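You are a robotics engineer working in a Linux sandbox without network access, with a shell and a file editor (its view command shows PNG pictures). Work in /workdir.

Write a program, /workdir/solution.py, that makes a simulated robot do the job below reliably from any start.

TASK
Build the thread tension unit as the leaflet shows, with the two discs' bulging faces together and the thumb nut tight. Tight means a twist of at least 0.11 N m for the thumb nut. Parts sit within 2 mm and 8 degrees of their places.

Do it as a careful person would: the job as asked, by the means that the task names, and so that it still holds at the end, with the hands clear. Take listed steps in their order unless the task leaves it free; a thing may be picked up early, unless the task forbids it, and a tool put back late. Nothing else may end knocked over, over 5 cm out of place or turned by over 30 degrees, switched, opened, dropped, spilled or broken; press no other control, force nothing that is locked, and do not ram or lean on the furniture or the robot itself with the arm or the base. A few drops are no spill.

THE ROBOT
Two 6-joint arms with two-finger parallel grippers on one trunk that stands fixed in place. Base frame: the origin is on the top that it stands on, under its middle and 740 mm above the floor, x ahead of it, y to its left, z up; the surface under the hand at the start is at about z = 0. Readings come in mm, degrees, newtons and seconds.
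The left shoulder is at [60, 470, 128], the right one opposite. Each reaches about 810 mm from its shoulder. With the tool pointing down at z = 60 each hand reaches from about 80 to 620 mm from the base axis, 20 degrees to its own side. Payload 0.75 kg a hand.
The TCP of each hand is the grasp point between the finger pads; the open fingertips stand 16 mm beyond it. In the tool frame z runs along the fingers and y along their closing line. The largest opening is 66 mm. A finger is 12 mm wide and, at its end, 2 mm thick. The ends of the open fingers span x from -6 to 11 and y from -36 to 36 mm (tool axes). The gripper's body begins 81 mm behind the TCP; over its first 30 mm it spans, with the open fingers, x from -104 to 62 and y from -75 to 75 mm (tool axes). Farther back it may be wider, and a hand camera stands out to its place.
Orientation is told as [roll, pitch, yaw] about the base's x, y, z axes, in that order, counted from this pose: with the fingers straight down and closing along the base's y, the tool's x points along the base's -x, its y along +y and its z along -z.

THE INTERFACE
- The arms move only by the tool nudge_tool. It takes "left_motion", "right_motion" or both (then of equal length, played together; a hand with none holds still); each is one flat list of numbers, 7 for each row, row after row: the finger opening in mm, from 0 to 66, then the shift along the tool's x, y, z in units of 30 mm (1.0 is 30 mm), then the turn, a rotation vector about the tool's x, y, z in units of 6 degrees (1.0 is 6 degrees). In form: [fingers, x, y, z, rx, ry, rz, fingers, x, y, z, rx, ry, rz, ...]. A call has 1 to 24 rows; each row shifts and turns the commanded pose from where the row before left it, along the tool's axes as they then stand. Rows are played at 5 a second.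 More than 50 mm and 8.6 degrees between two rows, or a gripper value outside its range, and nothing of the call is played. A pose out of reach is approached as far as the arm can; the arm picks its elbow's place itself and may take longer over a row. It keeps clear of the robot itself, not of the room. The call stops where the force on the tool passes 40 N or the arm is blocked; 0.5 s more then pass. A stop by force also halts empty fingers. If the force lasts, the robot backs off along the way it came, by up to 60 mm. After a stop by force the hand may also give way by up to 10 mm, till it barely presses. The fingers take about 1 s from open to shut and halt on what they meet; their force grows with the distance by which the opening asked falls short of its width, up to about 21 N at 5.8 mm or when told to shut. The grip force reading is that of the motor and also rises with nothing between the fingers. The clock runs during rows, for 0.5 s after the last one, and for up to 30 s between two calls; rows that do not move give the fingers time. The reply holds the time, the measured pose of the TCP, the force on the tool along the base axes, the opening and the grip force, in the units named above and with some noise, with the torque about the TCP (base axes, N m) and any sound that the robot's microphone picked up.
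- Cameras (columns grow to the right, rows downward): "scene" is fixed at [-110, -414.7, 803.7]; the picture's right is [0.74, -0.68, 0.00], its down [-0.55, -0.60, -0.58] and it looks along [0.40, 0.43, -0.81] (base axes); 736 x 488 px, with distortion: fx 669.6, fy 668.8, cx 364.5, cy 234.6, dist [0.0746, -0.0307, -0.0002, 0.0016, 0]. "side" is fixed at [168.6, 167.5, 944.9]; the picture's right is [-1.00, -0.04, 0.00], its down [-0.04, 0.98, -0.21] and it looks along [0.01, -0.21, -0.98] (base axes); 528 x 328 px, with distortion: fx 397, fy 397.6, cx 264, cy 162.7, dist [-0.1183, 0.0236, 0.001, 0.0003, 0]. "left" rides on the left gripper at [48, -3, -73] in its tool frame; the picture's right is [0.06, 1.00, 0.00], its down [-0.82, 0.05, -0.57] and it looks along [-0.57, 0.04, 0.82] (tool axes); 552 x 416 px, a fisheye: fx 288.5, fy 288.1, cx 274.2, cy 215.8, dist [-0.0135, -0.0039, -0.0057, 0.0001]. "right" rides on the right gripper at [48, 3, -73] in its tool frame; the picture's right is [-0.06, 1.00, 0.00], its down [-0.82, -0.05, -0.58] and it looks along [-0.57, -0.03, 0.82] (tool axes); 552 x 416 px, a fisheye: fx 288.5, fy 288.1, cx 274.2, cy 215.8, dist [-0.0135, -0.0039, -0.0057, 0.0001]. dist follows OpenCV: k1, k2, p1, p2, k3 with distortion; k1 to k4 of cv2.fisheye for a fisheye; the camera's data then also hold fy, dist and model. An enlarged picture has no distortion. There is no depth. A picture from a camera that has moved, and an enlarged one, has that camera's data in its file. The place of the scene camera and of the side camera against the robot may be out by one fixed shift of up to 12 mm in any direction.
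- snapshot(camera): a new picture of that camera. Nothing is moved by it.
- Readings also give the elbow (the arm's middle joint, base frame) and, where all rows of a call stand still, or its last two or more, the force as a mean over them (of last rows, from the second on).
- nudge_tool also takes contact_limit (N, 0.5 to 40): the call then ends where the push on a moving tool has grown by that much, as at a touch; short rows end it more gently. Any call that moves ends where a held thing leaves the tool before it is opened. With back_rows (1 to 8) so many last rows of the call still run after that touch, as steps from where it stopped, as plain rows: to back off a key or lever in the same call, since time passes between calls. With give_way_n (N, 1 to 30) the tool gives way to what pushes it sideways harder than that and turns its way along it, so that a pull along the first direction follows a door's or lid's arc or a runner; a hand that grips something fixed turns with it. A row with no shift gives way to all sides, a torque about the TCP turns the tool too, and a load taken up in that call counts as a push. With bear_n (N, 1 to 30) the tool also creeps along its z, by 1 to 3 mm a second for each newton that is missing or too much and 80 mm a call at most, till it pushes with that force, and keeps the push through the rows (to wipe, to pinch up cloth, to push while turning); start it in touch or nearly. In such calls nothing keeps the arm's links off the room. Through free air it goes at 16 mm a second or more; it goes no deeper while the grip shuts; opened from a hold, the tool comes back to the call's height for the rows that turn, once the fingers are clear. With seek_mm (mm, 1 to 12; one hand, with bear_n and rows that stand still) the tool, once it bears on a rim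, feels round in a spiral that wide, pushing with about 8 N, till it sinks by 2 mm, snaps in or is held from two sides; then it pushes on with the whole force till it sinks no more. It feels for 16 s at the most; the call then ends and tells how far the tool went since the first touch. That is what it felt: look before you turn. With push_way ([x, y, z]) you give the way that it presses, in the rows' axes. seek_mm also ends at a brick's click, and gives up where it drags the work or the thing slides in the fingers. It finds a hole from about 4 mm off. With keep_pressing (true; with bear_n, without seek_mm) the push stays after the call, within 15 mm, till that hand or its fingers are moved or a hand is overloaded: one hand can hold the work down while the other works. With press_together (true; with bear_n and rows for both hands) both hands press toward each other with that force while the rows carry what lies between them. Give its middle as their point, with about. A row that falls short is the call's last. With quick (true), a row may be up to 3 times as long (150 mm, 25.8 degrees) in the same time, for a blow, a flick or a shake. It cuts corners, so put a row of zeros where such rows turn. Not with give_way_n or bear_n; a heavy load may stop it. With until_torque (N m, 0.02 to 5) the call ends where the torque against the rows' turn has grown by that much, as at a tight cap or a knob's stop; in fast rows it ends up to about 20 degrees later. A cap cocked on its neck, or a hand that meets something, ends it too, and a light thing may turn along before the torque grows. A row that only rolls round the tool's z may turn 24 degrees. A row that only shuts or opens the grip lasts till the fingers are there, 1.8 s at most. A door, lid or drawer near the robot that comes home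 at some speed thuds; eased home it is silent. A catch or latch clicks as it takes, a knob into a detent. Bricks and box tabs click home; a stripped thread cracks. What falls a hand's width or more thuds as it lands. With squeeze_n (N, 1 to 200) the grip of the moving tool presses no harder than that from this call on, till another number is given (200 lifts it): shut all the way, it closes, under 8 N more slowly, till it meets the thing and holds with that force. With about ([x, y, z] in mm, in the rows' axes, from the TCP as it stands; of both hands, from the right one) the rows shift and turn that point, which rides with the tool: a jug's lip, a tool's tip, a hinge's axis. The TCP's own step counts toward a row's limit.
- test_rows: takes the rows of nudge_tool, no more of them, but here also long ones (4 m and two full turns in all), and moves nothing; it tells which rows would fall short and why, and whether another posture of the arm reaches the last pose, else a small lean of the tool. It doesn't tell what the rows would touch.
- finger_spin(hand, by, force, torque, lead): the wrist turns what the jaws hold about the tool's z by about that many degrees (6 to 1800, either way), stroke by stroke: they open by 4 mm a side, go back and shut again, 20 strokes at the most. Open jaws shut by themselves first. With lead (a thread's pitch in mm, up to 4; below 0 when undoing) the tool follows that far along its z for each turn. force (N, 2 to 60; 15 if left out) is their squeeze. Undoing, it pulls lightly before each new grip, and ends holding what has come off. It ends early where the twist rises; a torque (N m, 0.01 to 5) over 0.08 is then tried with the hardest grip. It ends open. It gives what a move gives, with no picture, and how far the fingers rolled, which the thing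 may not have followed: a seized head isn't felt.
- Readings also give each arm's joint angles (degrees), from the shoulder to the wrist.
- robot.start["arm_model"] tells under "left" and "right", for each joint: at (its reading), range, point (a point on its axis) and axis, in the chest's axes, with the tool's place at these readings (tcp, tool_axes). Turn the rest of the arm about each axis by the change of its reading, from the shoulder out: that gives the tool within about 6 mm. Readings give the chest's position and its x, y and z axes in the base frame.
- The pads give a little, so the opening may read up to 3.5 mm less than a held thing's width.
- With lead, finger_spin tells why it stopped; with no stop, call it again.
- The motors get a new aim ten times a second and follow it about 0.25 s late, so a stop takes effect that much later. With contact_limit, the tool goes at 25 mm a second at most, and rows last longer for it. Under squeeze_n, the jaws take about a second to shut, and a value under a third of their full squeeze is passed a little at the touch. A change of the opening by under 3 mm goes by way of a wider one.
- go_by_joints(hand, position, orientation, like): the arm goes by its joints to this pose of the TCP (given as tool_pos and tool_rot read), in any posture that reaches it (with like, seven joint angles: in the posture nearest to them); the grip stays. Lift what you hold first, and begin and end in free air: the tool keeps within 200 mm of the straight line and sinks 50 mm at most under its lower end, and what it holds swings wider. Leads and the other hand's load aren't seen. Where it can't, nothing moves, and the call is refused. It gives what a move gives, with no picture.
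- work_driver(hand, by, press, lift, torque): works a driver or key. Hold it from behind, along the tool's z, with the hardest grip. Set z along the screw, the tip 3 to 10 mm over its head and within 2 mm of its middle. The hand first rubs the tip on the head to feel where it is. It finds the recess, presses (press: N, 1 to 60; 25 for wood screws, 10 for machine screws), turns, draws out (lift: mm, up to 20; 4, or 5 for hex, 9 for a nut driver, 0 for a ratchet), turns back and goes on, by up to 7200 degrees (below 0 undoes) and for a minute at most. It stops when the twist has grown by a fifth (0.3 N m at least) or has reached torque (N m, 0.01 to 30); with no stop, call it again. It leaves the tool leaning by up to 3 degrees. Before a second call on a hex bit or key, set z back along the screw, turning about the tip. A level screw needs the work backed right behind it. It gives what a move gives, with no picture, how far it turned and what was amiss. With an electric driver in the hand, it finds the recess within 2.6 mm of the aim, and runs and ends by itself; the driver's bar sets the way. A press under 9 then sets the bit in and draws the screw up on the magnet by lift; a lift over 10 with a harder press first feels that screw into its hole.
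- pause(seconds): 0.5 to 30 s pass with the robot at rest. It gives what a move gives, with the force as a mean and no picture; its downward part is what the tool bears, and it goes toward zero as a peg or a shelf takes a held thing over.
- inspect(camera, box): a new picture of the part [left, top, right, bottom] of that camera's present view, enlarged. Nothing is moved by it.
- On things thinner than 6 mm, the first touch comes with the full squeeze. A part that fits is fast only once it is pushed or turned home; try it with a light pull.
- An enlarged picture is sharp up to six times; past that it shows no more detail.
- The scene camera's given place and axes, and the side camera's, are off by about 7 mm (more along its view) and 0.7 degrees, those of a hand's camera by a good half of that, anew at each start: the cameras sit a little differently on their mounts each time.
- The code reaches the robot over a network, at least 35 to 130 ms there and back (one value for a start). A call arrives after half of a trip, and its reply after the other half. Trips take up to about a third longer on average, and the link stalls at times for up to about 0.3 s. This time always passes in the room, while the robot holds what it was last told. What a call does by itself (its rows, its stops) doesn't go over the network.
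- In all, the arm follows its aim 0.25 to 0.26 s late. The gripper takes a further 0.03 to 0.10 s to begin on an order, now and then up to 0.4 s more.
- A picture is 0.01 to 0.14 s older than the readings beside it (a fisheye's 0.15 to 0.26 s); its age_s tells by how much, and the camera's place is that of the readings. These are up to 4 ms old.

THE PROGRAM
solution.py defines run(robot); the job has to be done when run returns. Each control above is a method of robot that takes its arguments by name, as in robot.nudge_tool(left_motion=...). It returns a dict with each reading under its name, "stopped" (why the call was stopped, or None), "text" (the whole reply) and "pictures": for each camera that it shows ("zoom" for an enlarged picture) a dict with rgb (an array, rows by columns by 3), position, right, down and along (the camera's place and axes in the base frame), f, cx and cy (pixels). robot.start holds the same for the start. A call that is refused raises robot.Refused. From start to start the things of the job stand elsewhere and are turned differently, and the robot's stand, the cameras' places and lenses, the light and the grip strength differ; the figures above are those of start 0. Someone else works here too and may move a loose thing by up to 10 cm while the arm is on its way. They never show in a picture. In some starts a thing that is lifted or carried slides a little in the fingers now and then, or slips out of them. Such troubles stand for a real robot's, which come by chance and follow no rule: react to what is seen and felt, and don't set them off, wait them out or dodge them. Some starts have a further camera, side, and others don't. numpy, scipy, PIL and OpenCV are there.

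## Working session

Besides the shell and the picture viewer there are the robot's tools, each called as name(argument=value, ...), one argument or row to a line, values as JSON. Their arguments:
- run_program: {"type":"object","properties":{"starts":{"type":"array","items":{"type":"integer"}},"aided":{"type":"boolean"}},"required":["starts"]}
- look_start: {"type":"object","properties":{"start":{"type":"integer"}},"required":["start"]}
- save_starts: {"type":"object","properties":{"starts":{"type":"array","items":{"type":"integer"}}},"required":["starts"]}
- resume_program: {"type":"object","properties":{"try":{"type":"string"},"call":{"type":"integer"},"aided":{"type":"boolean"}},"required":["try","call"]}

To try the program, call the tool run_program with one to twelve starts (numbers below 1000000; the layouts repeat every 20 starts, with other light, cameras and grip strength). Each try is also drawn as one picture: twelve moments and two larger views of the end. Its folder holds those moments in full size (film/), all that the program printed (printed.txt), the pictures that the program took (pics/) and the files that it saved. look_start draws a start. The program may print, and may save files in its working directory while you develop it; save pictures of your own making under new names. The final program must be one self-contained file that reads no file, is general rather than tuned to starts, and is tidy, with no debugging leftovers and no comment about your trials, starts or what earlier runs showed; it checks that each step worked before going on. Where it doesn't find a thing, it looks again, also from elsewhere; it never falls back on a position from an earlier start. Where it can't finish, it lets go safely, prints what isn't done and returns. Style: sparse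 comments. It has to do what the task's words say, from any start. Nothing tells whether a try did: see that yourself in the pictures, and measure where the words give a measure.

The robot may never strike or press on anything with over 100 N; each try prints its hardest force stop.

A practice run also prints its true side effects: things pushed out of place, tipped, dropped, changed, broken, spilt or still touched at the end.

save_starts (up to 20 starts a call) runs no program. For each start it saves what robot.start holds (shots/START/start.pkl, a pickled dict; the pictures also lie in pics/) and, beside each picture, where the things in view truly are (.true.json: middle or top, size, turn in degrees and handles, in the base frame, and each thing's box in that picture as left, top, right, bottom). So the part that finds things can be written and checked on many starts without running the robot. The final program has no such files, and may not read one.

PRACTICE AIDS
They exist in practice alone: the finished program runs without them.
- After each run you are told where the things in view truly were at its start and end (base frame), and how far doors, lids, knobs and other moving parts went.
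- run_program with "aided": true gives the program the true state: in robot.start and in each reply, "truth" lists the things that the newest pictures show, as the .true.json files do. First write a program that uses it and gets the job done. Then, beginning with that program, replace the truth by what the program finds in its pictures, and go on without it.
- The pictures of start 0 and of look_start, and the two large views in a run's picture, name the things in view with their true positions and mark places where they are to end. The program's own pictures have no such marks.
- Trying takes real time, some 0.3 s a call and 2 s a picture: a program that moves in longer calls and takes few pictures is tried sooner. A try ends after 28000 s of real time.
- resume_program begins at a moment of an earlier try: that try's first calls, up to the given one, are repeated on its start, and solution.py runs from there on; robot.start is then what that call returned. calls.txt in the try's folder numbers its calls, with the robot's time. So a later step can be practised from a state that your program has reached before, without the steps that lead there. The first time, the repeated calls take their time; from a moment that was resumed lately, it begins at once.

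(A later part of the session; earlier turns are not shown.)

```bash
cd /workdir && cat src/70_build.py
```

```text
# ---------------------------------------------------------------- the job

TIGHT, TWISTS = .11, (.1, .115, .13, .14, .15, .15, .16)
SWING, LEANS, ATTEMPTS = 125, (-38, 47), 8
# The points of the tool that are set on a part's middle: the pads' middle, and near the wrist's axis for spinning.
PADS, AXLE = TIPS - EX * .7, np.array([.6, 0, TIPS[2]])


def turning_tips(part, place, R):
    """Where leaning fingertips go to hold a part by its widest band."""
    band = place @ (UP * (4. if part is SPRING else np.mean([z for _, z in part.hull])))
    return band + R[:, 2] * min(4., (band[2] - support_at(band) - 5 * abs(R[2, 0])) / -R[2, 2])


class Job(Workplace):
    def __init__(self, robot):
        super().__init__(robot)
        self.carrier, self.held, self.held_share = None, None, 1.
        self.misses, self.on_stud, self.twist = 0, False, 0.
        self.mishaps = (Trouble, robot.Refused, ValueError, cv2.error)

    # ------------------------------------------------------------ taking and putting down

    def hover(self, arm, part, R):
        """Holds the open hand over a part and gives a close-up of it."""
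        place = self.places[part]
        middle = middle_of(part, place)
        top = middle + UP * (middle[2] - underside(part, place))
        self.visit(arm, tool_with(PADS, top + UP * 12, R), opening_for(part, 11))
        return arm.close_up()

    def settle(self, arm, view, part, fit):
        """Notes a part's place. It rests on its support, so a small gap is the hand's own error."""
        place, gap = at_rest(view, part, fit)
        error = UP * np.clip(gap, -6, 6)
        arm.correct(arm.pose.moved(-error))
        self.places[part] = place.moved(-error)

    def recognise(self, arm, view, part):
        """Makes sure of a part in a close-up and measures its place."""
        guess, search, least = Pose(self.places[part].p), 12, .58
        found = [s for s in find_parts(view, (guess.p[:2] - 22, guess.p[:2] + 22), self.holder)
                 if s.part is kind_of(part) and norm((s.place - guess.p)[:2]) < 25]
        if found:
            guess, search, least = Pose(max(found, key=first).place), 6, .45
            if part is SPRING:
                earlier = self.sightings[part]
                R = spring_attitude([(view, guess.p + UP * 9), (earlier.view, earlier.place + UP * 9)])
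                guess = Pose(guess.p + UP * 9 - R[:, 2] * 9, R)
        fit = fit_part(view, part, guess, search, 3., 5. if lies(guess) else .6)
        if fit.share < least or (part in BULGE and BULGE[part] * bulge_of(view, fit.pose) < 0):
            self.refuted.append((part, self.sightings[part].place))
            raise Trouble("the %s is not where it was seen" % part.name)
        self.settle(arm, view, part, fit)

    def grasp(self, arm, part, tips, R):
        """Grips a part and lifts it. Where the fingertips must go down to its support, they feel for that."""
        floor = support_at(tips) + 5 * abs(R[2, 0])
        feel = tips[2] < floor + 1
        pose = tool_with(AXLE if part is NUT else PADS, np.r_[tips[:2], floor - 4] if feel else tips, R)
        roomy = self.clearance(pose.moved(UP * 4 * feel), opening_for(part, 11), part) > 8
        opening, allowed = opening_for(part, 11 if roomy else 7), np.array([.7 if part is NUT else 1.2, 1.5, .8])
        self.failed_grips.append(pose)
        for attempt in range(8):
            miss = arm.land(pose, opening, learn=0. if feel else .7, blocked=4.)
            if miss[2] > 4 + 6 * feel and attempt:
                raise Trouble("something is in the way at the " + part.name)
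            if miss[2] < 10 if feel else np.all(np.abs(miss @ R) < allowed + .1 * attempt):
                break
        if feel:
            arm.slide(arm.pose)
        self.carrier, self.held, self.held_share = arm, arm.pose.inv() @ self.places.pop(part), .83
        self.on_stud = False
        arm.set_fingers(0)
        self.check_grip(part)
        arm.slide(arm.pose.moved(UP * 20))
        self.check_grip(part)
        self.failed_grips.pop()

    def grips(self, part):
        return abs(self.carrier.opening + 1.5 - 2 * radius_of(part)) < 3.2

    def check_grip(self, part):
        if not self.grips(part):
            raise Trouble("the %s is not in the fingers" % part.name)

    def pick(self, part):
        """Takes a part up so that it can go on to the stud, if need be by way of another place."""
        for _ in range(5):
            arm, R, onward = self.plan(part, self.places[part].p + UP * part.grip)
            self.recognise(arm, self.hover(arm, part, R), part)
            if lies(self.places[part]):
                self.stand_up(part)
                continue
            self.grasp(arm, part, self.places[part].p + UP * (part.grip + .6), R)
            if onward:
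                return
            self.set_down(part, lean_of(arm.pose))
        raise Trouble("the %s could not be taken up" % part.name)

    def turning_grip(self, part, place):
        """The arm, attitude and last lean by which a part is turned farthest towards upright, and how far that is."""
        tilt, options = tilt_of(place.R[:, 2]), []
        for arm in self.arms:
            for yaw in range(0, 360, 20) if tilt > 165 else [heading(place.R[:, 2])]:
                for sense, lean in ((1, LEANS[0]), (1, LEANS[0] + 8), (-1, LEANS[1]), (-1, LEANS[1] - 8), (1, 0), (-1, 0)):
                    R = attitude(yaw + 90 - 90 * sense, lean)
                    last = np.clip(lean + sense * tilt, *LEANS) if lean or tilt < 65 else 0
                    score = self.rate(arm, tool_with(PADS, turning_tips(part, place, R), R), opening_for(part), part)
                    options.append((score + .3 * abs(last - lean), arm, R, last, abs(last - lean)))
        score, *grip = max(options, key=first)
        return grip if score > -np.inf else [None] * 4

    def stand_up(self, part):
        """Grips a lying part with the hand leaning one way and sets it down leaning the other.

        A part that is upside down takes two such turns. Where there is no room, it is only laid in a better place.
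        """
        arm, R, last_lean, _ = self.turning_grip(part, self.places[part])
        if arm is None:
            raise Trouble("no hand can get at the lying " + part.name)
        view = self.hover(arm, part, R)
        fit = fit_part(view, part, self.places[part], 12, 2., 5.)
        if fit.share < .4:
            raise Trouble("the %s is not where it was seen" % part.name)
        self.settle(arm, view, part, fit)
        self.grasp(arm, part, turning_tips(part, self.places[part], R), R)
        self.set_down(part, last_lean)

    def free_place(self, part, lean):
        """A place on the mat and an attitude of the hand that leave the held part well set for what comes next."""
        arm, options = self.carrier, []
        for x, y in grid(np.arange(-80., 121, 40), np.arange(-240., 241, 40)):
            spot = np.array([x, y, MAT_Z])
            others = [norm(spot - place.p) for place in self.places.values()]
            if min(gap_to_holder(spot, self.holder), *norm(spot[:2] - PEGS), *others) > 45:
                for roll in range(-150, 151, 30):
                    R = attitude(arm.bearing(spot) + roll, lean)
                    score = self.rate(arm, tool_with(TIPS, spot + UP * 5, R), opening_for(part))
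                    options.append((score - abs(roll) / 25 - norm(spot - arm.pose.p) / 100, spot, R))
        options = [option[1:] for option in sorted(options, key=first, reverse=True) if option[0] > -np.inf]
        for spot, R in options[:150]:
            place = resting(part, spot, R @ self.held.R)
            if self.turning_grip(part, place)[3] if lies(place) else self.plan(part, spot + UP * part.grip)[2]:
                return spot, R
        if not options:
            raise Trouble("there is no free place for the " + part.name)
        return options[0]

    def set_down(self, part, lean):
        arm = self.carrier
        spot, R = self.free_place(part, lean)
        self.visit(arm, tool_with(middle_of(part, self.held), spot + UP * (radius_of(part) + 20), R))
        self.see_held(arm.close_up(), part, 4)
        arm.slide(arm.pose.moved(-UP * (underside(part, arm.pose @ self.held) - MAT_Z + 4)), step=2.)
        place = arm.pose @ self.held
        foot = np.r_[middle_of(part, place)[:2], MAT_Z]
        self.places[part] = resting(part, foot, place.R)
        self.let_go(opening_for(part), 40)
        self.sightings[part] = Sighting(1., part, foot, arm.close_up())

    def let_go(self, opening, rise):
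        arm, self.carrier = self.carrier, None
        arm.set_fingers(opening)
        arm.slide(arm.pose.moved(UP * rise), step=12.)

    # ------------------------------------------------------------ on to the stud

    def see_held(self, view, part, search):
        self.check_grip(part)
        arm = self.carrier
        guess = arm.pose @ self.held
        fit, doubt = fit_part(view, part, guess, search, 1.5), 2.
        if fit.share < self.held_share - (.1 if search > 2 else .17):
            other = fit_tilted(view, part, guess, arm.pose)
            # A small tilt may only seem to fit better, most of all with the spring's uneven outline.
            tilted = tilt_of(guess.R.T @ other.pose.R[:, 2]) > (14 if part is SPRING else 70 / radius_of(part))
            if other.share > fit.share + (.07 if tilted else .15) and (tilted or part is not SPRING or fit.share < .5):
                fit, doubt = other, 5.
        if fit.share < .4:
            raise Trouble("the %s is not seen in the fingers" % part.name)
        self.held, self.held_share = arm.pose.inv() @ weighed(view, part, fit, guess.p[2], doubt), fit.share

    def see_holder(self, arm, views, doubt, reaches):
        if not self.sight_holder(arm, views, doubt, reaches):
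            raise Trouble("the holder is not where it was seen")

    def off_stud(self):
        return self.carrier.pose @ self.held.p - self.stud_tip()

    def stud_tip(self):
        """Where to aim. Depth is what the camera judges worst, so after a miss that is varied."""
        ahead = turn(UP * self.carrier.bearing(self.holder.p)) @ EX
        return self.holder.p + UP * STUD_TOP + ahead * (0, 1.2, -1.2)[self.misses % 3]

    def over_stud(self, height, roll):
        """The pose of the tool that holds the part upright over the stud's tip."""
        R = attitude(self.carrier.bearing(self.holder.p) + roll)
        axis = R @ self.held.R[:, 2]
        R = turn_between(axis, UP) @ R if tilt_of(axis) > 3 else R
        return tool_with(self.held.p, self.stud_tip() + UP * height, R)

    def align(self, part, roll):
        arm = self.carrier
        self.visit(arm, self.over_stud(14, roll))
        wide, near = arm.lens.seen_from(arm.pose @ arm.camera), arm.close_up()
        self.see_held(near, part, 4)
        self.see_holder(arm, [wide, near], 5., (30, 20, 12, 6, 4, 2))
        for attempt in range(30):
            miss, allowed = arm.land(self.over_stud(2.8, roll), learn=.7 if attempt < 3 else .35), .55 + .03 * attempt
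            if norm(miss[:2]) < allowed + .2:
                near = arm.close_up()
                self.see_held(near, part, 1.5)
                if not self.sight_holder(arm, [near], 1., (8, 5, 3, 2)):
                    self.see_holder(arm, [arm.picture(), near], 2., (12, 6, 4, 2))
                if norm(self.off_stud()[:2]) < allowed:
                    return
        raise Trouble("the %s could not be lined up with the stud" % part.name)

    def put_over(self, part, depth):
        arm = self.carrier
        for _ in range(3):
            arm.dip(self.off_stud()[2] + depth)
            self.see_held(arm.close_up(), part, 3)
            if norm(self.off_stud()[:2]) > (3.8 if part is SPRING else 2.5):
                break
            if self.off_stud()[2] < 1.5 - depth:
                return
        self.misses += 1
        raise Trouble("the %s did not go over the stud" % part.name)

    def thread(self, part):
        arm = self.carrier
        self.align(part, 0)
        self.put_over(part, 14 if part is DIAL else 6)
        R = self.over_stud(0, 0).R
        tips = TIPS + grid([-5., 5.], [-radius_of(part) - 6, radius_of(part) + 6], [0.])
        low = max(part.seat + .8, part.ledge + 1.5 - ((tips - self.held.p) @ R[2]).min())
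        arm.slide(tool_with(self.held.p, self.holder.p + UP * low, R))
        self.let_go(opening_for(part), max(15., STUD_TOP + 12 - (arm.pose @ TIPS)[2]))
        self.on_stud = True
        for roll in (70, -20, None):
            if self.is_seated(arm, part):
                return
            if roll is not None:
                arm = self.look_again(part, roll)
        raise Trouble("the %s is not seated on the stud" % part.name)

    def look_again(self, part, roll):
        """Brings an upright hand over the stud. A spring may stand on the cup's rim, so it is centred on the way."""
        def pose_for(arm, z):
            return tool_with(PADS, self.holder.p + UP * z, attitude(arm.bearing(self.holder.p) + roll))

        arm = max(self.arms, key=lambda a: a.spare_reach(pose_for(a, TRAVEL_Z)))
        above = pose_for(arm, STUD_TOP + 10)
        self.visit(arm, above, 40)
        if self.sight_holder(arm, [arm.close_up()], 3., (20, 12, 6, 4, 2)) and part is SPRING:
            arm.land(pose_for(arm, part.ledge + 5))
            arm.set_fingers(2 * radius_of(part) - 2)
            arm.set_fingers(40)
            arm.slide(above, step=12.)
        return arm

    def is_seated(self, arm, part):
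        view = arm.close_up()
        self.sight_holder(arm, [view], 2., (12, 6, 4, 2))
        seat = self.holder.moved(UP * part.seat)
        view = view.seen_from(seat.inv() @ arm.pose @ arm.camera)
        if part is SPRING:
            def blue(*heights):
                X = np.vstack([circle(6, z, 36, None, 1., view.pose.p, (30, 70)).X for z in heights])
                return blueness(view, sample(view.image, view.project(X)[None])).mean()
            return blue(*np.arange(11, 16, .5)) > .3 and blue(*np.arange(28, 33, .5)) < .58
        fit = fit_part(view, part, Pose(), 2.5, 1.)
        return fit.share > .58 and norm(fit.pose.p[:2]) < 3 and abs(fit.pose.p[2]) < 3.5

    # ------------------------------------------------------------ the thumb nut

    def see_nut(self, arm, nut):
        view = arm.close_up()
        fit = fit_part(view, NUT, Pose(nut), 6, 1.)
        if fit.share < .35 or not NUT.seat - 4 < fit.pose.p[2] < STUD_TOP + 2:
            raise Trouble("the thumb nut is not on the stud")
        nut = weighed(view, NUT, fit, nut[2], 2.5).p
        self.holder.p[:2] = nut[:2]
        return nut

    def regrip(self, arm, nut, pads):
        """Sets the open fingers round the nut, unless they are there already."""
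        R, tips = attitude(heading(-arm.pose.R[:, 0])), nut + UP * 5.5
        for attempt in range(10):
            miss = arm.pose @ pads - tips
            if norm(miss[:2]) < .7 + .06 * attempt and abs(miss[2]) < 1.3:
                return
            arm.land(tool_with(pads, tips, R), 40, learn=.5)

    def spin(self, arm, wait):
        """A long stroke about the wrist's axis; tells whether the nut turned freely."""
        arm.aim = arm.aim.moved(-UP * .5)
        free = arm.roll(arm.wrist + SWING, 0, wait, until_torque=.08)
        arm.roll(arm.wrist - SWING, 32, 2)
        return free

    def wrench(self, arm, twist):
        """A short stroke with the nut in the middle of the pads; tells whether the nut took the twist."""
        arm.roll(4, 32, 0)
        arm.play([], 0, rest=6)
        centre = PADS * (1, 1, 0)
        stroke = [arm.aim @ Pose(centre - turn(UP * a) @ centre, turn(UP * a)) for a in range(3, 37, 3)]
        taken = not arm.play(stroke, rest=0, until_torque=twist) and "torque" in arm.stopped
        arm.roll(arm.wrist - SWING, 32, 2)
        return taken

    def screw_on(self):
        """Runs the nut down and tightens it step by step; gives the twist that it took."""
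        arm = self.carrier
        if arm is None:
            arm = self.look_again(NUT, SWING)
            nut = self.see_nut(arm, self.holder.p + UP * (NUT.seat + 3))
        else:
            self.align(NUT, SWING)
            arm.dip(self.off_stud()[2] + 5)
            nut, self.carrier, self.on_stud = self.holder.p + UP * (STUD_TOP - 4), None, True
            self.spin(arm, 0)
        firm, taken, slips = False, [0.], 0
        for _ in range(40):
            nut = self.see_nut(arm, nut)
            if firm and nut[2] < NUT.seat + 2:
                self.regrip(arm, nut, PADS)
                twist = TWISTS[len(taken) - 1]
                if self.wrench(arm, twist):
                    taken.append(twist)
                else:
                    firm, slips = len(taken) > 1, slips + 1
                patience = 1 if taken[-1] > 1.25 * TIGHT else 5 if taken[-1] > TIGHT else 10
                if len(taken) > len(TWISTS) or slips > patience:
                    break
            else:
                self.regrip(arm, nut, AXLE)
                firm = not self.spin(arm, 4)
                nut = nut - UP * .7 * (not firm)
        arm.slide(arm.pose.moved(UP * 30), step=12.)
        return taken[-1]

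    # ------------------------------------------------------------ all of it

    def mount(self, part):
        if self.carrier is None and part not in self.places:
            self.survey([part] if self.sightings else self.loose)
        if part in self.places and not (self.on_stud and self.sightings[part].score < .6):
            self.pick(part)
        elif self.carrier is None and not self.on_stud:
            self.refuted = []
            raise Trouble("the %s is not to be seen" % part.name)
        if part is NUT:
            self.twist = self.screw_on()
        elif self.on_stud:
            print("The %s went over the stud and lies nowhere else, but its seat is not clear to see." % part.name)
        else:
            self.thread(part)

    def recover(self, part):
        """Draws the hands back, keeping a part that is still held, and forgets what may have moved."""
        if self.carrier is not None and not self.grips(part):
            self.carrier = None
        for arm in self.arms:
            arm.lag = np.clip(arm.lag, -1.5, 1.5)
            if not arm.parked:
                if arm is not self.carrier:
                    arm.set_fingers(max(arm.opening, opening_for(part)))
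                arm.slide(raised(arm.pose), step=12.)
        self.places.pop(part, None)
        if self.carrier is not None:
            self.survey([])

    def build(self):
        for part in PARTS:
            self.misses, self.on_stud = 0, False
            for attempt in range(ATTEMPTS):
                try:
                    if attempt:
                        self.recover(part)
                    self.mount(part)
                    break
                except self.mishaps as mishap:
                    if attempt == ATTEMPTS - 1:
                        raise
                    print("Once more, as %s." % mishap)
            self.loose.remove(part)
            self.places.pop(part, None)

    def leave(self):
        if self.carrier is not None and self.grips(self.loose[0]):
            self.set_down(self.loose[0], lean_of(self.carrier.pose))
        for arm in self.arms:
            if not arm.parked:
                arm.set_fingers(max(arm.opening, 40))
                self.park(arm)


def run(robot):
    job = Job(robot)
    for step in (job.build, job.leave):
        try:
            step()
        except job.mishaps as mishap:
            print("Stopped, as %s." % mishap)
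    if job.loose:
        print("Not done: %s." % ", ".join("fitting the " + part.name for part in job.loose))
    elif job.twist < TIGHT:
        print("Not done: all parts are on, but the thumb nut is not tight.")
    else:
        print("The unit is built, and the thumb nut took a twist of %.3f N m." % job.twist)
```

```bash
cd /workdir && cat src/20_arm.py src/30_parts.py
```

```text
# ---------------------------------------------------------------- arms

JOINTS = [0, 1, 3, 4, 5, 6]
SHOULDER = np.eye(6)[1]
# A joint with friction comes to rest short of its aim, by a like amount if it always comes the same way.
RUN_UP = np.array([1., -2.4, -1.2, 1.2, 1.2, 0.])
FRICTION = np.array([.17, .7, .3, .2, .2, .2])
# How far out the joints' readings, the board's place and turn, and the camera's mount may be.
FAULTS = np.array([2., 2., 2., 2., 2., 2., 8., 8., 2., 1., .5, .5, .5])


class Kinematics:
    def __init__(self, start, side):
        model = start["arm_model"][side]
        chest = Pose(start["chest position"], orthonormal(np.array(start["chest axes"], float).T))
        self.at, self.limits = np.array(model["at"])[JOINTS], np.array(model["range"])[JOINTS]
        self.points = chest @ np.array(model["point"])[JOINTS]
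        self.axes = unit(np.array(model["axis"])[JOINTS]) @ chest.R.T
        self.tool = chest @ Pose(model["tcp"], orthonormal(np.array(model["tool_axes"]).T))
        self.shoulder = self.points[1]
        self.hand_length = norm(self.tool.p - self.points[4])
        self.reach = norm(self.points[2] - self.shoulder) + norm(self.points[4] - self.points[2])

    def chain(self, q):
        link, axes, points = Pose(), [], []
        for axis, point, angle in zip(self.axes, self.points, q - self.at):
            axes.append(link.R @ axis)
            points.append(link @ point)
            R = turn(axis * angle)
            link = link @ Pose(point - R @ point, R)
        tool, axes = link @ self.tool, np.array(axes)
        return tool, np.vstack([np.radians(np.cross(axes, tool.p - np.array(points))).T, axes.T])

    def forward(self, q):
        return self.chain(q)[0]

    def spare_reach(self, pose):
        return self.reach - norm(pose.p - pose.R[:, 2] * self.hand_length - self.shoulder)

    def solve(self, pose):
        """The joint angles of a pose, with the elbow up."""
        if self.spare_reach(pose) < 1:
            raise Trouble("a pose is out of reach")
        bearing, sense = heading(pose.p - self.shoulder), np.sign(self.axes[0, 2])
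        q = np.array([sense * bearing, 20., 70., 0., 85., sense * wrapped(bearing - heading(-pose.R[:, 0]))])
        for _ in range(30):
            tool, J = self.chain(q)
            step = np.linalg.solve(J, np.r_[pose.p - tool.p, turn_of(pose.R @ tool.R.T)])
            q = q + step / max(1, np.abs(step).max() / 20)
            if np.abs(step).max() < 1e-3:
                if np.all((q > self.limits[:, 0] + 3) & (q < self.limits[:, 1] - 3)):
                    return q
                break
        raise Trouble("a pose is out of reach")


def between(a, b, step=35., step_turn=7.):
    w = turn_of(b.R @ a.R.T)
    n = int(max(norm(b.p - a.p) / step, norm(w) / step_turn)) + 1
    return [Pose(a.p + (b.p - a.p) * k / n, turn(w * k / n) @ a.R) for k in range(1, n + 1)]


class Arm:
    """One arm. Its poses are where the tool truly is in the board frame, as far as that is known."""

    def __init__(self, robot, side):
        self.robot, self.side, self.board = robot, side, Pose()
        self.kinematics = Kinematics(robot.start, side)
        self.take(robot.start)
        self.aim, self.opening_aim = self.read, float(np.clip(self.opening, 0, 66))
        self.lens = View(robot.start["pictures"][side])
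        self.camera = self.read.inv() @ self.lens.pose
        self.shift, self.twist, self.lag, self.q_aim = np.zeros(3), np.eye(3), np.zeros(6), self.q
        self.calibrated, self.parked, self.errors = False, False, []

    def take(self, reply):
        roll, pitch, yaw = reply[self.side + "_tool_rot"]
        R = turn(UP * yaw) @ turn(EY * pitch) @ turn(EX * roll) @ TOOL_DOWN
        self.read = Pose(reply[self.side + "_tool_pos"], R)
        self.q = np.array(reply[self.side + "_joint angles"])[JOINTS]
        self.opening, self.torque = reply[self.side + "_opening"], np.array(reply[self.side + "_torque"])
        self.stopped = reply["stopped"]

    @property
    def pose(self):
        told = self.board.inv() @ self.read
        return Pose(told.p + self.shift, self.twist @ told.R)

    @property
    def wrist(self):
        """How far the wrist stands turned from its middle, anticlockwise from above."""
        return -np.sign(self.kinematics.axes[0, 2]) * self.q[5]

    def correct(self, pose):
        told = self.board.inv() @ self.read
        self.shift, self.twist = pose.p - told.p, pose.R @ told.R.T

    def error_terms(self, q):
        """What each of the faults adds to the hand's shift and twist in a posture."""
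        tool, J = self.kinematics.chain(q)
        tool, back, none = self.board.inv() @ tool, self.board.R.T, np.zeros((3, 3))
        return np.vstack([np.c_[back @ J[:3], np.eye(3), np.radians(np.cross(UP, tool.p)), none],
                          np.c_[back @ J[3:], none, UP, tool.R]])

    def remember_error(self, sd):
        doubt = np.hypot(1.5 * sd, np.repeat([.7, .15], 3))
        self.errors.append(np.c_[self.error_terms(self.q), np.r_[self.shift, turn_of(self.twist)]] / doubt[:, None])

    def expect_error(self, pose):
        """Takes on the error that the hand is likely to have at a pose, going by those seen elsewhere."""
        if self.errors:
            seen = np.vstack(self.errors)
            terms, errors = seen[:, :-1], seen[:, -1]
            faults = np.linalg.solve(terms.T @ terms + np.diag(FAULTS ** -2), terms.T @ errors)
            error = self.error_terms(self.joints_for(self.within_reach(pose))) @ faults
            self.shift, self.twist = error[:3], turn(error[3:])

    def as_read(self, pose):
        return self.board @ Pose(pose.p - self.shift, self.twist.T @ pose.R)

    def joints_for(self, pose):
        return self.kinematics.solve(self.as_read(pose))

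    def reaches(self, pose):
        """Whether the arm reaches a pose without folding up or stretching its wrist straight."""
        try:
            q = self.joints_for(pose)
        except Trouble:
            return False
        return q[2] < 148 and q[4] > 15

    def spare_reach(self, pose):
        return self.kinematics.spare_reach(self.as_read(pose))

    def within_reach(self, pose):
        """The pose, drawn towards the shoulder as far as need be."""
        inward = unit(self.board.inv() @ self.kinematics.shoulder - pose.p) * (1, 1, 0)
        for k in range(0, 200, 5):
            if self.spare_reach(pose.moved(inward * k)) > 4:
                return pose.moved(inward * k)
        return pose

    def bearing(self, point):
        return heading(point - self.board.inv() @ self.kinematics.shoulder)

    def send(self, rows, aim, **options):
        self.parked = False
        try:
            self.take(self.robot.nudge_tool(**{self.side + "_motion": [float(x) for x in np.ravel(rows)]}, **options))
        except self.robot.Refused as refusal:
            raise Trouble("a move was refused (%s)" % refusal)
        if not self.stopped and (norm(self.read.p - aim.p) > 28 or norm(turn_of(self.read.R @ aim.R.T)) > 12):
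            self.stopped = "it fell short"
        self.aim = self.read if self.stopped else aim
        return not self.stopped

    def play(self, aims, opening=None, rest=1, **options):
        """Leads the commanded pose through the aims (base frame); tells whether it got to the end."""
        if opening is not None:
            self.opening_aim = float(np.clip(opening, 0, 66))
        path = [self.aim]
        for aim in aims:
            path += between(path[-1], aim)
        path += [path[-1]] * rest
        for k in range(0, len(path) - 1, 24):
            leg = path[k:k + 25]
            steps = [a.inv() @ b for a, b in zip(leg, leg[1:])]
            rows = [[self.opening_aim, *(step.p / 30), *(turn_of(step.R) / 6)] for step in steps]
            if not self.send(rows, leg[-1], **options):
                return False
        return True

    def set_fingers(self, opening):
        self.play([], opening, rest=5 if opening == 0 else 3)

    def roll(self, degrees, opening, wait, **options):
        """Sets the fingers, then turns the wrist alone; clockwise from above is positive."""
        n, self.opening_aim = int(abs(degrees) / 22) + 1, opening
        rows = [[opening, 0, 0, 0, 0, 0, 0]] * wait + [[opening, 0, 0, 0, 0, 0, degrees / n / 6]] * n
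        return self.send(rows, self.aim @ Pose(R=turn(UP * degrees)), **options)

    def follow(self, joints, opening=None):
        path, self.q_aim = [self.q], joints[-1] + self.lag
        for q in joints:
            path += list(np.linspace(path[-1], q, int(np.abs(q - path[-1]).max() / 12) + 2)[1:])
        if not self.play([self.kinematics.forward(q + self.lag) for q in path[1:]], opening):
            raise Trouble("the %s arm was stopped (%s)" % (self.side, self.stopped.split(":")[-1].split(";")[0].strip()))

    def move(self, poses, opening=None):
        self.follow([self.joints_for(pose) for pose in poses], opening)

    def land(self, pose, opening=None, via=(), learn=.7, blocked=np.inf):
        """Comes down on a pose from some 25 mm above it; gives the miss."""
        q, via = self.joints_for(pose), via or [self.within_reach(self.pose.moved(UP * 15))]
        self.follow([self.joints_for(p) for p in via] + [q + RUN_UP * k for k in (1, 1, .5, .2, .05, 0)], opening)
        miss = self.pose.p - pose.p
        if miss[2] < blocked:
            self.lag = self.lag + learn * np.clip(q - self.q, -2.5, 2.5)
        return miss

    def slide(self, pose, step=5.):
        """Goes straight on from where it is, taking up each joint's friction first."""
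        way, rows = self.joints_for(pose) - self.q, int(norm(pose.p - self.pose.p) / step) + 1
        slack = FRICTION * (np.clip(way / .2, -1, 1) + np.sign(RUN_UP))
        self.follow([self.q + way * k / rows + slack for k in range(rows + 1)])

    def dip(self, depth):
        """Goes on down by the shoulder alone, so that no other joint slips."""
        way, rows = SHOULDER * depth / -self.kinematics.chain(self.q)[1][2, 1], int(depth / 1.5) + 1
        self.follow([self.q_aim - self.lag + way * (k + 1) / rows for k in range(rows)])

    def picture(self):
        self.lens = View(self.robot.snapshot(camera=self.side)["pictures"][self.side])
        return self.lens.seen_from(self.pose @ self.camera)

    def close_up(self):
        """An enlarged picture of the fingertips and what lies just beyond them."""
        box = box_around(self.lens.seen_from(self.camera), TIPS + UP * 20, 43)
        zoom = self.robot.inspect(camera=self.side, box=box)["pictures"]["zoom"]
        return View(zoom, self.lens).seen_from(self.pose @ self.camera)


def box_around(view, point, radius):
    half = min(view.f[0] * radius / norm(point - view.pose.p), view.size.min() / 2 - 1)
    middle = np.clip(view.project(point), half, view.size - 1 - half)
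    return [int(round(x)) for x in (*(middle - half), *(middle + half))]
# ---------------------------------------------------------------- parts

# Heights count from a part's underside. hull: its outline as (radius, height), from below. rings: further edges.
# face: the edges of a plain top face (a negative radius for its hole). grip: where the fingertips hold it.
# seat: its height on the stud. ledge: what the fingertips must stay above there. peg: its height on a peg.
Part = namedtuple("Part", "name hull rings face grip seat ledge peg")
LOWER_DISC = Part("lower disc", ((14., 0.), (14., .8)), ((3.4, 3.),), (), -3.3, 46., 46., 8.)
UPPER_DISC = Part("upper disc", ((14., 2.2), (14., 3.)), ((13.2, 3.), (3.4, .8)), (), -1.4, 49., 47., 8.)
CUP = Part("spring cup", ((12., .4), (12., 8.6)), ((10.6, 9.), (3.4, 2.)), (), 3., 51.7, 52., 5.)
SPRING = Part("spring", ((8., .6), (7.9, 5.), (7.2, 11.), (5.77, 17.2)), (), (), 1., 54., 59.5, 0.)
WASHER = Part("stop washer", ((8.92, 0.), (8.92, 2.)), ((3.7, 2.),), (), -2.7, 72., 64., 8.)
DIAL = Part("dial", ((15.8, 0.), (15.8, 13.6)), (), (), 5., 66., 62., 0.)
NUT = Part("thumb nut", ((8.8, 3.5), (8.8, 12.3)), (), ((8.15, 13.), (-3.7, 13.)), 4., 80., 80., 0.)
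PARTS = (LOWER_DISC, UPPER_DISC, CUP, SPRING, WASHER, DIAL, NUT)
BULGE = {LOWER_DISC: 1, UPPER_DISC: -1}
SPRING_LYING, FLIPPED = 103., TOOL_DOWN


def radius_of(part):
    return max(r for r, _ in part.hull)


def height_of(part):
    return max(z for _, z in part.hull + part.rings + part.face)


def opening_for(part, room=7.):
    return 2 * (radius_of(part) + room)


def kind_of(part):
    return LOWER_DISC if part is UPPER_DISC else part


def lies(place):
    return tilt_of(place.R[:, 2]) > 45


def middle_of(part, place):
    return place @ (UP * height_of(part) / 2)


def underside(part, place):
    return min((place @ circle(r, z, 24, None).X)[:, 2].min() for r, z in part.hull + ((3., 0.), (3., height_of(part))))


def lying(part, yaw):
    return turn(UP * yaw) @ turn(EY * (SPRING_LYING if part is SPRING else 90))


def resting(part, foot, R):
    """The place of a part that has settled from that attitude, with its middle over the foot."""
    tilt = tilt_of(R[:, 2])
    R = np.eye(3) if tilt < 45 else FLIPPED if tilt > 135 else lying(part, heading(R[:, 2]))
    place = Pose(foot - R[:, 2] * height_of(part) / 2, R)
    return place.moved(UP * (foot[2] - underside(part, place)))


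def part_outline(part):
    def model(eye, view):
        finder, weight, hull = edge(), .3 if part.face else 1., np.array(part.hull)
        # Each band of the hull faces the eye up to some angle to either side; the outline runs between the bands.
        curves, limits = [], [180. * (eye[2] < hull[0, 1])]
        for (r, z), (next_r, next_z) in zip(hull, hull[1:]):
            cosine = (r - (r - next_r) / (next_z - z) * (eye[2] - z)) / (norm(eye[:2]) + 1e-6)
            limits.append(np.degrees(np.arccos(np.clip(cosine, -1, 1))))
            for side in (1, -1) if next_z - z > 3 and 5 < limits[-1] < 175 else ():
                O = turn(UP * (heading(eye) + side * limits[-1])) @ EX
                curves.append(line(O * r + UP * z, O * next_r + UP * next_z, int((next_z - z) / 2), O, finder, weight))
        limits.append(180. * (eye[2] > hull[-1, 1]))
        for k, (r, z) in enumerate(hull):
            arc = circle(r, z, int(5 * r), finder, weight, eye, sorted(limits[k:k + 2]))
            curves.append(arc._replace(O=arc.O + UP * np.sign(z - hull[:, 1].mean()) * (k in (0, len(hull) - 1))))
        if eye[2] > height_of(part):
            curves += [circle(r, z, int(4 * r) + 12, finder) for r, z in part.rings]
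            curves += [circle(r, z, int(5 * abs(r)) + 12, edge(innermost=True)) for r, z in part.face]
        return [c for c in curves if len(c.X)]
    return model


def differs(view, inner, outer):
    d = norm(inner - outer)
    return d / (d + 20)


def fit_part(view, part, guess, search, depth_doubt=2., tilt_doubt=.6):
    """Fits a part's outline, seeking it up to search (mm) across the line of sight."""
    local = view.seen_from(guess.inv() @ view.pose)
    ray = unit(UP * height_of(part) / 2 - local.pose.p)
    across = unit(np.cross(ray, local.pose.R[:, 1]))
    axes = np.array([across, np.cross(ray, across), ray])
    curves = part_outline(part)(local.pose.p, view)
    span = np.arange(-search, search + .01, .5)
    shift = best_shift(local, curves, grid(span, span, depth_doubt * np.array([-1.5, 0, 1.5])) @ axes, differs)
    fine = np.arange(-.5, .51, .25)
    shift = best_shift(local, curves, shift + grid(fine, fine, depth_doubt * np.linspace(-1, 1, 5)) @ axes, differs)
    return fit_pose([view], part_outline(part), guess @ Pose(shift), np.repeat([3, tilt_doubt], 3), (5, 4, 3, 3))


def fit_tilted(view, part, guess, tool):
    """Fits a part that may have tilted in the fingers."""
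    pivot, fits = middle_of(part, guess), []
    for side, tip in grid([0., -10., 10.], np.arange(-32., 33, 8)):
        R = turn(tool.R @ (side, tip, 0))
        fits.append(fit_part(view, part, Pose(pivot + R @ (guess.p - pivot), R @ guess.R), 5, 2.5, 4.))
    best = max(fits, key=lambda fit: fit.share - norm(turn_of(fit.pose.R @ guess.R.T)) / 400)
    return fit_part(view, part, best.pose, 1, 1., 3.)


def along_sight(view, part, place, z):
    """The place at another height at which a part would look the same."""
    ray = place + UP * height_of(part) * .7 - view.pose.p
    return place + ray * (z - place[2]) / ray[2]


def weighed(view, part, fit, z, doubt):
    """A part's size in the picture tells its height only roughly; this weighs that against a known height."""
    trust = doubt ** 2 / (doubt ** 2 + (3 if part is SPRING else 180 / radius_of(part) ** 2) ** 2)
    return Pose(along_sight(view, part, fit.pose.p, z + trust * (fit.pose.p[2] - z)), fit.pose.R)


def bulge_of(view, guess):
    """How surely a disc bulges up (to 1) or down (to -1): its hole lies above or below its rim."""
    return hole_share(view, LOWER_DISC, guess) - hole_share(view, UPPER_DISC, guess)


def hole_share(view, disc, guess):
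    local = view.seen_from(fit_part(view, disc, guess, 6, 3.).pose.inv() @ view.pose)
    X, edges, normals, weights = match_edges(local, [circle(*disc.rings[-1], 60, edge(), 1., local.pose.p, (0, 80))], 5)
    return np.sum(weights * np.exp(-((local.project(X) - edges) * normals).sum(1) ** 2 / 2)) / max(len(X), 1)


def blueness(view, colour):
    tint = chroma(colour) - view.mat
    return ramp(tint[..., 1] - tint[..., 0], .18, .3) * ramp(view.brightness(colour), -1.7, -1.3)


def spring_attitude(sights):
    """Whether the spring stands or which way it lies, from its blue patch in some (view, middle) pairs."""
    attitudes = [np.eye(3)] + [lying(SPRING, yaw) for yaw in range(0, 360, 10)]
    body = np.vstack([circle(r, z, 24, None).X for r, z in SPRING.hull]) - UP * 9
    misfit = np.zeros(len(attitudes))
    for view, middle in sights:
        ray = unit(middle - view.pose.p)
        axes = np.array([unit(np.cross(ray, EX + EY)), unit(np.cross(ray, np.cross(ray, EX + EY)))])
        cells = grid(*2 * [np.arange(-22., 22, .4)])
        uv = view.project(middle + cells @ axes).reshape(110, 110, 2)
        colour = sample(cv2.GaussianBlur(view.image, (0, 0), 1), uv)
        blue = cv2.morphologyEx((blueness(view, colour) > .5).astype(np.uint8), cv2.MORPH_OPEN, np.ones((2, 2)))
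        _, labels = cv2.connectedComponents(cv2.morphologyEx(blue, cv2.MORPH_CLOSE, np.ones((7, 7))))
        labels = labels.ravel()
        if not labels.any():
            continue
        patch = cells[labels == np.bincount(labels[labels > 0]).argmax()]
        ways = circle(1, 0, 36, None).X[:, :2]
        for k, R in enumerate(attitudes):
            # How much farther the patch reaches than the body, each way; a shift and a common margin are let pass.
            extra = (patch @ ways.T).max(0) - (body @ R.T @ axes.T @ ways.T).max(0)
            misfit[k] += np.std(extra - ways @ (extra @ ways) / 18) ** 2
    # Seen end on, a lying spring looks much like a standing one, so the commoner case gets the benefit.
    misfit[0] -= .12 * len(sights)
    return attitudes[misfit.argmin()]
```

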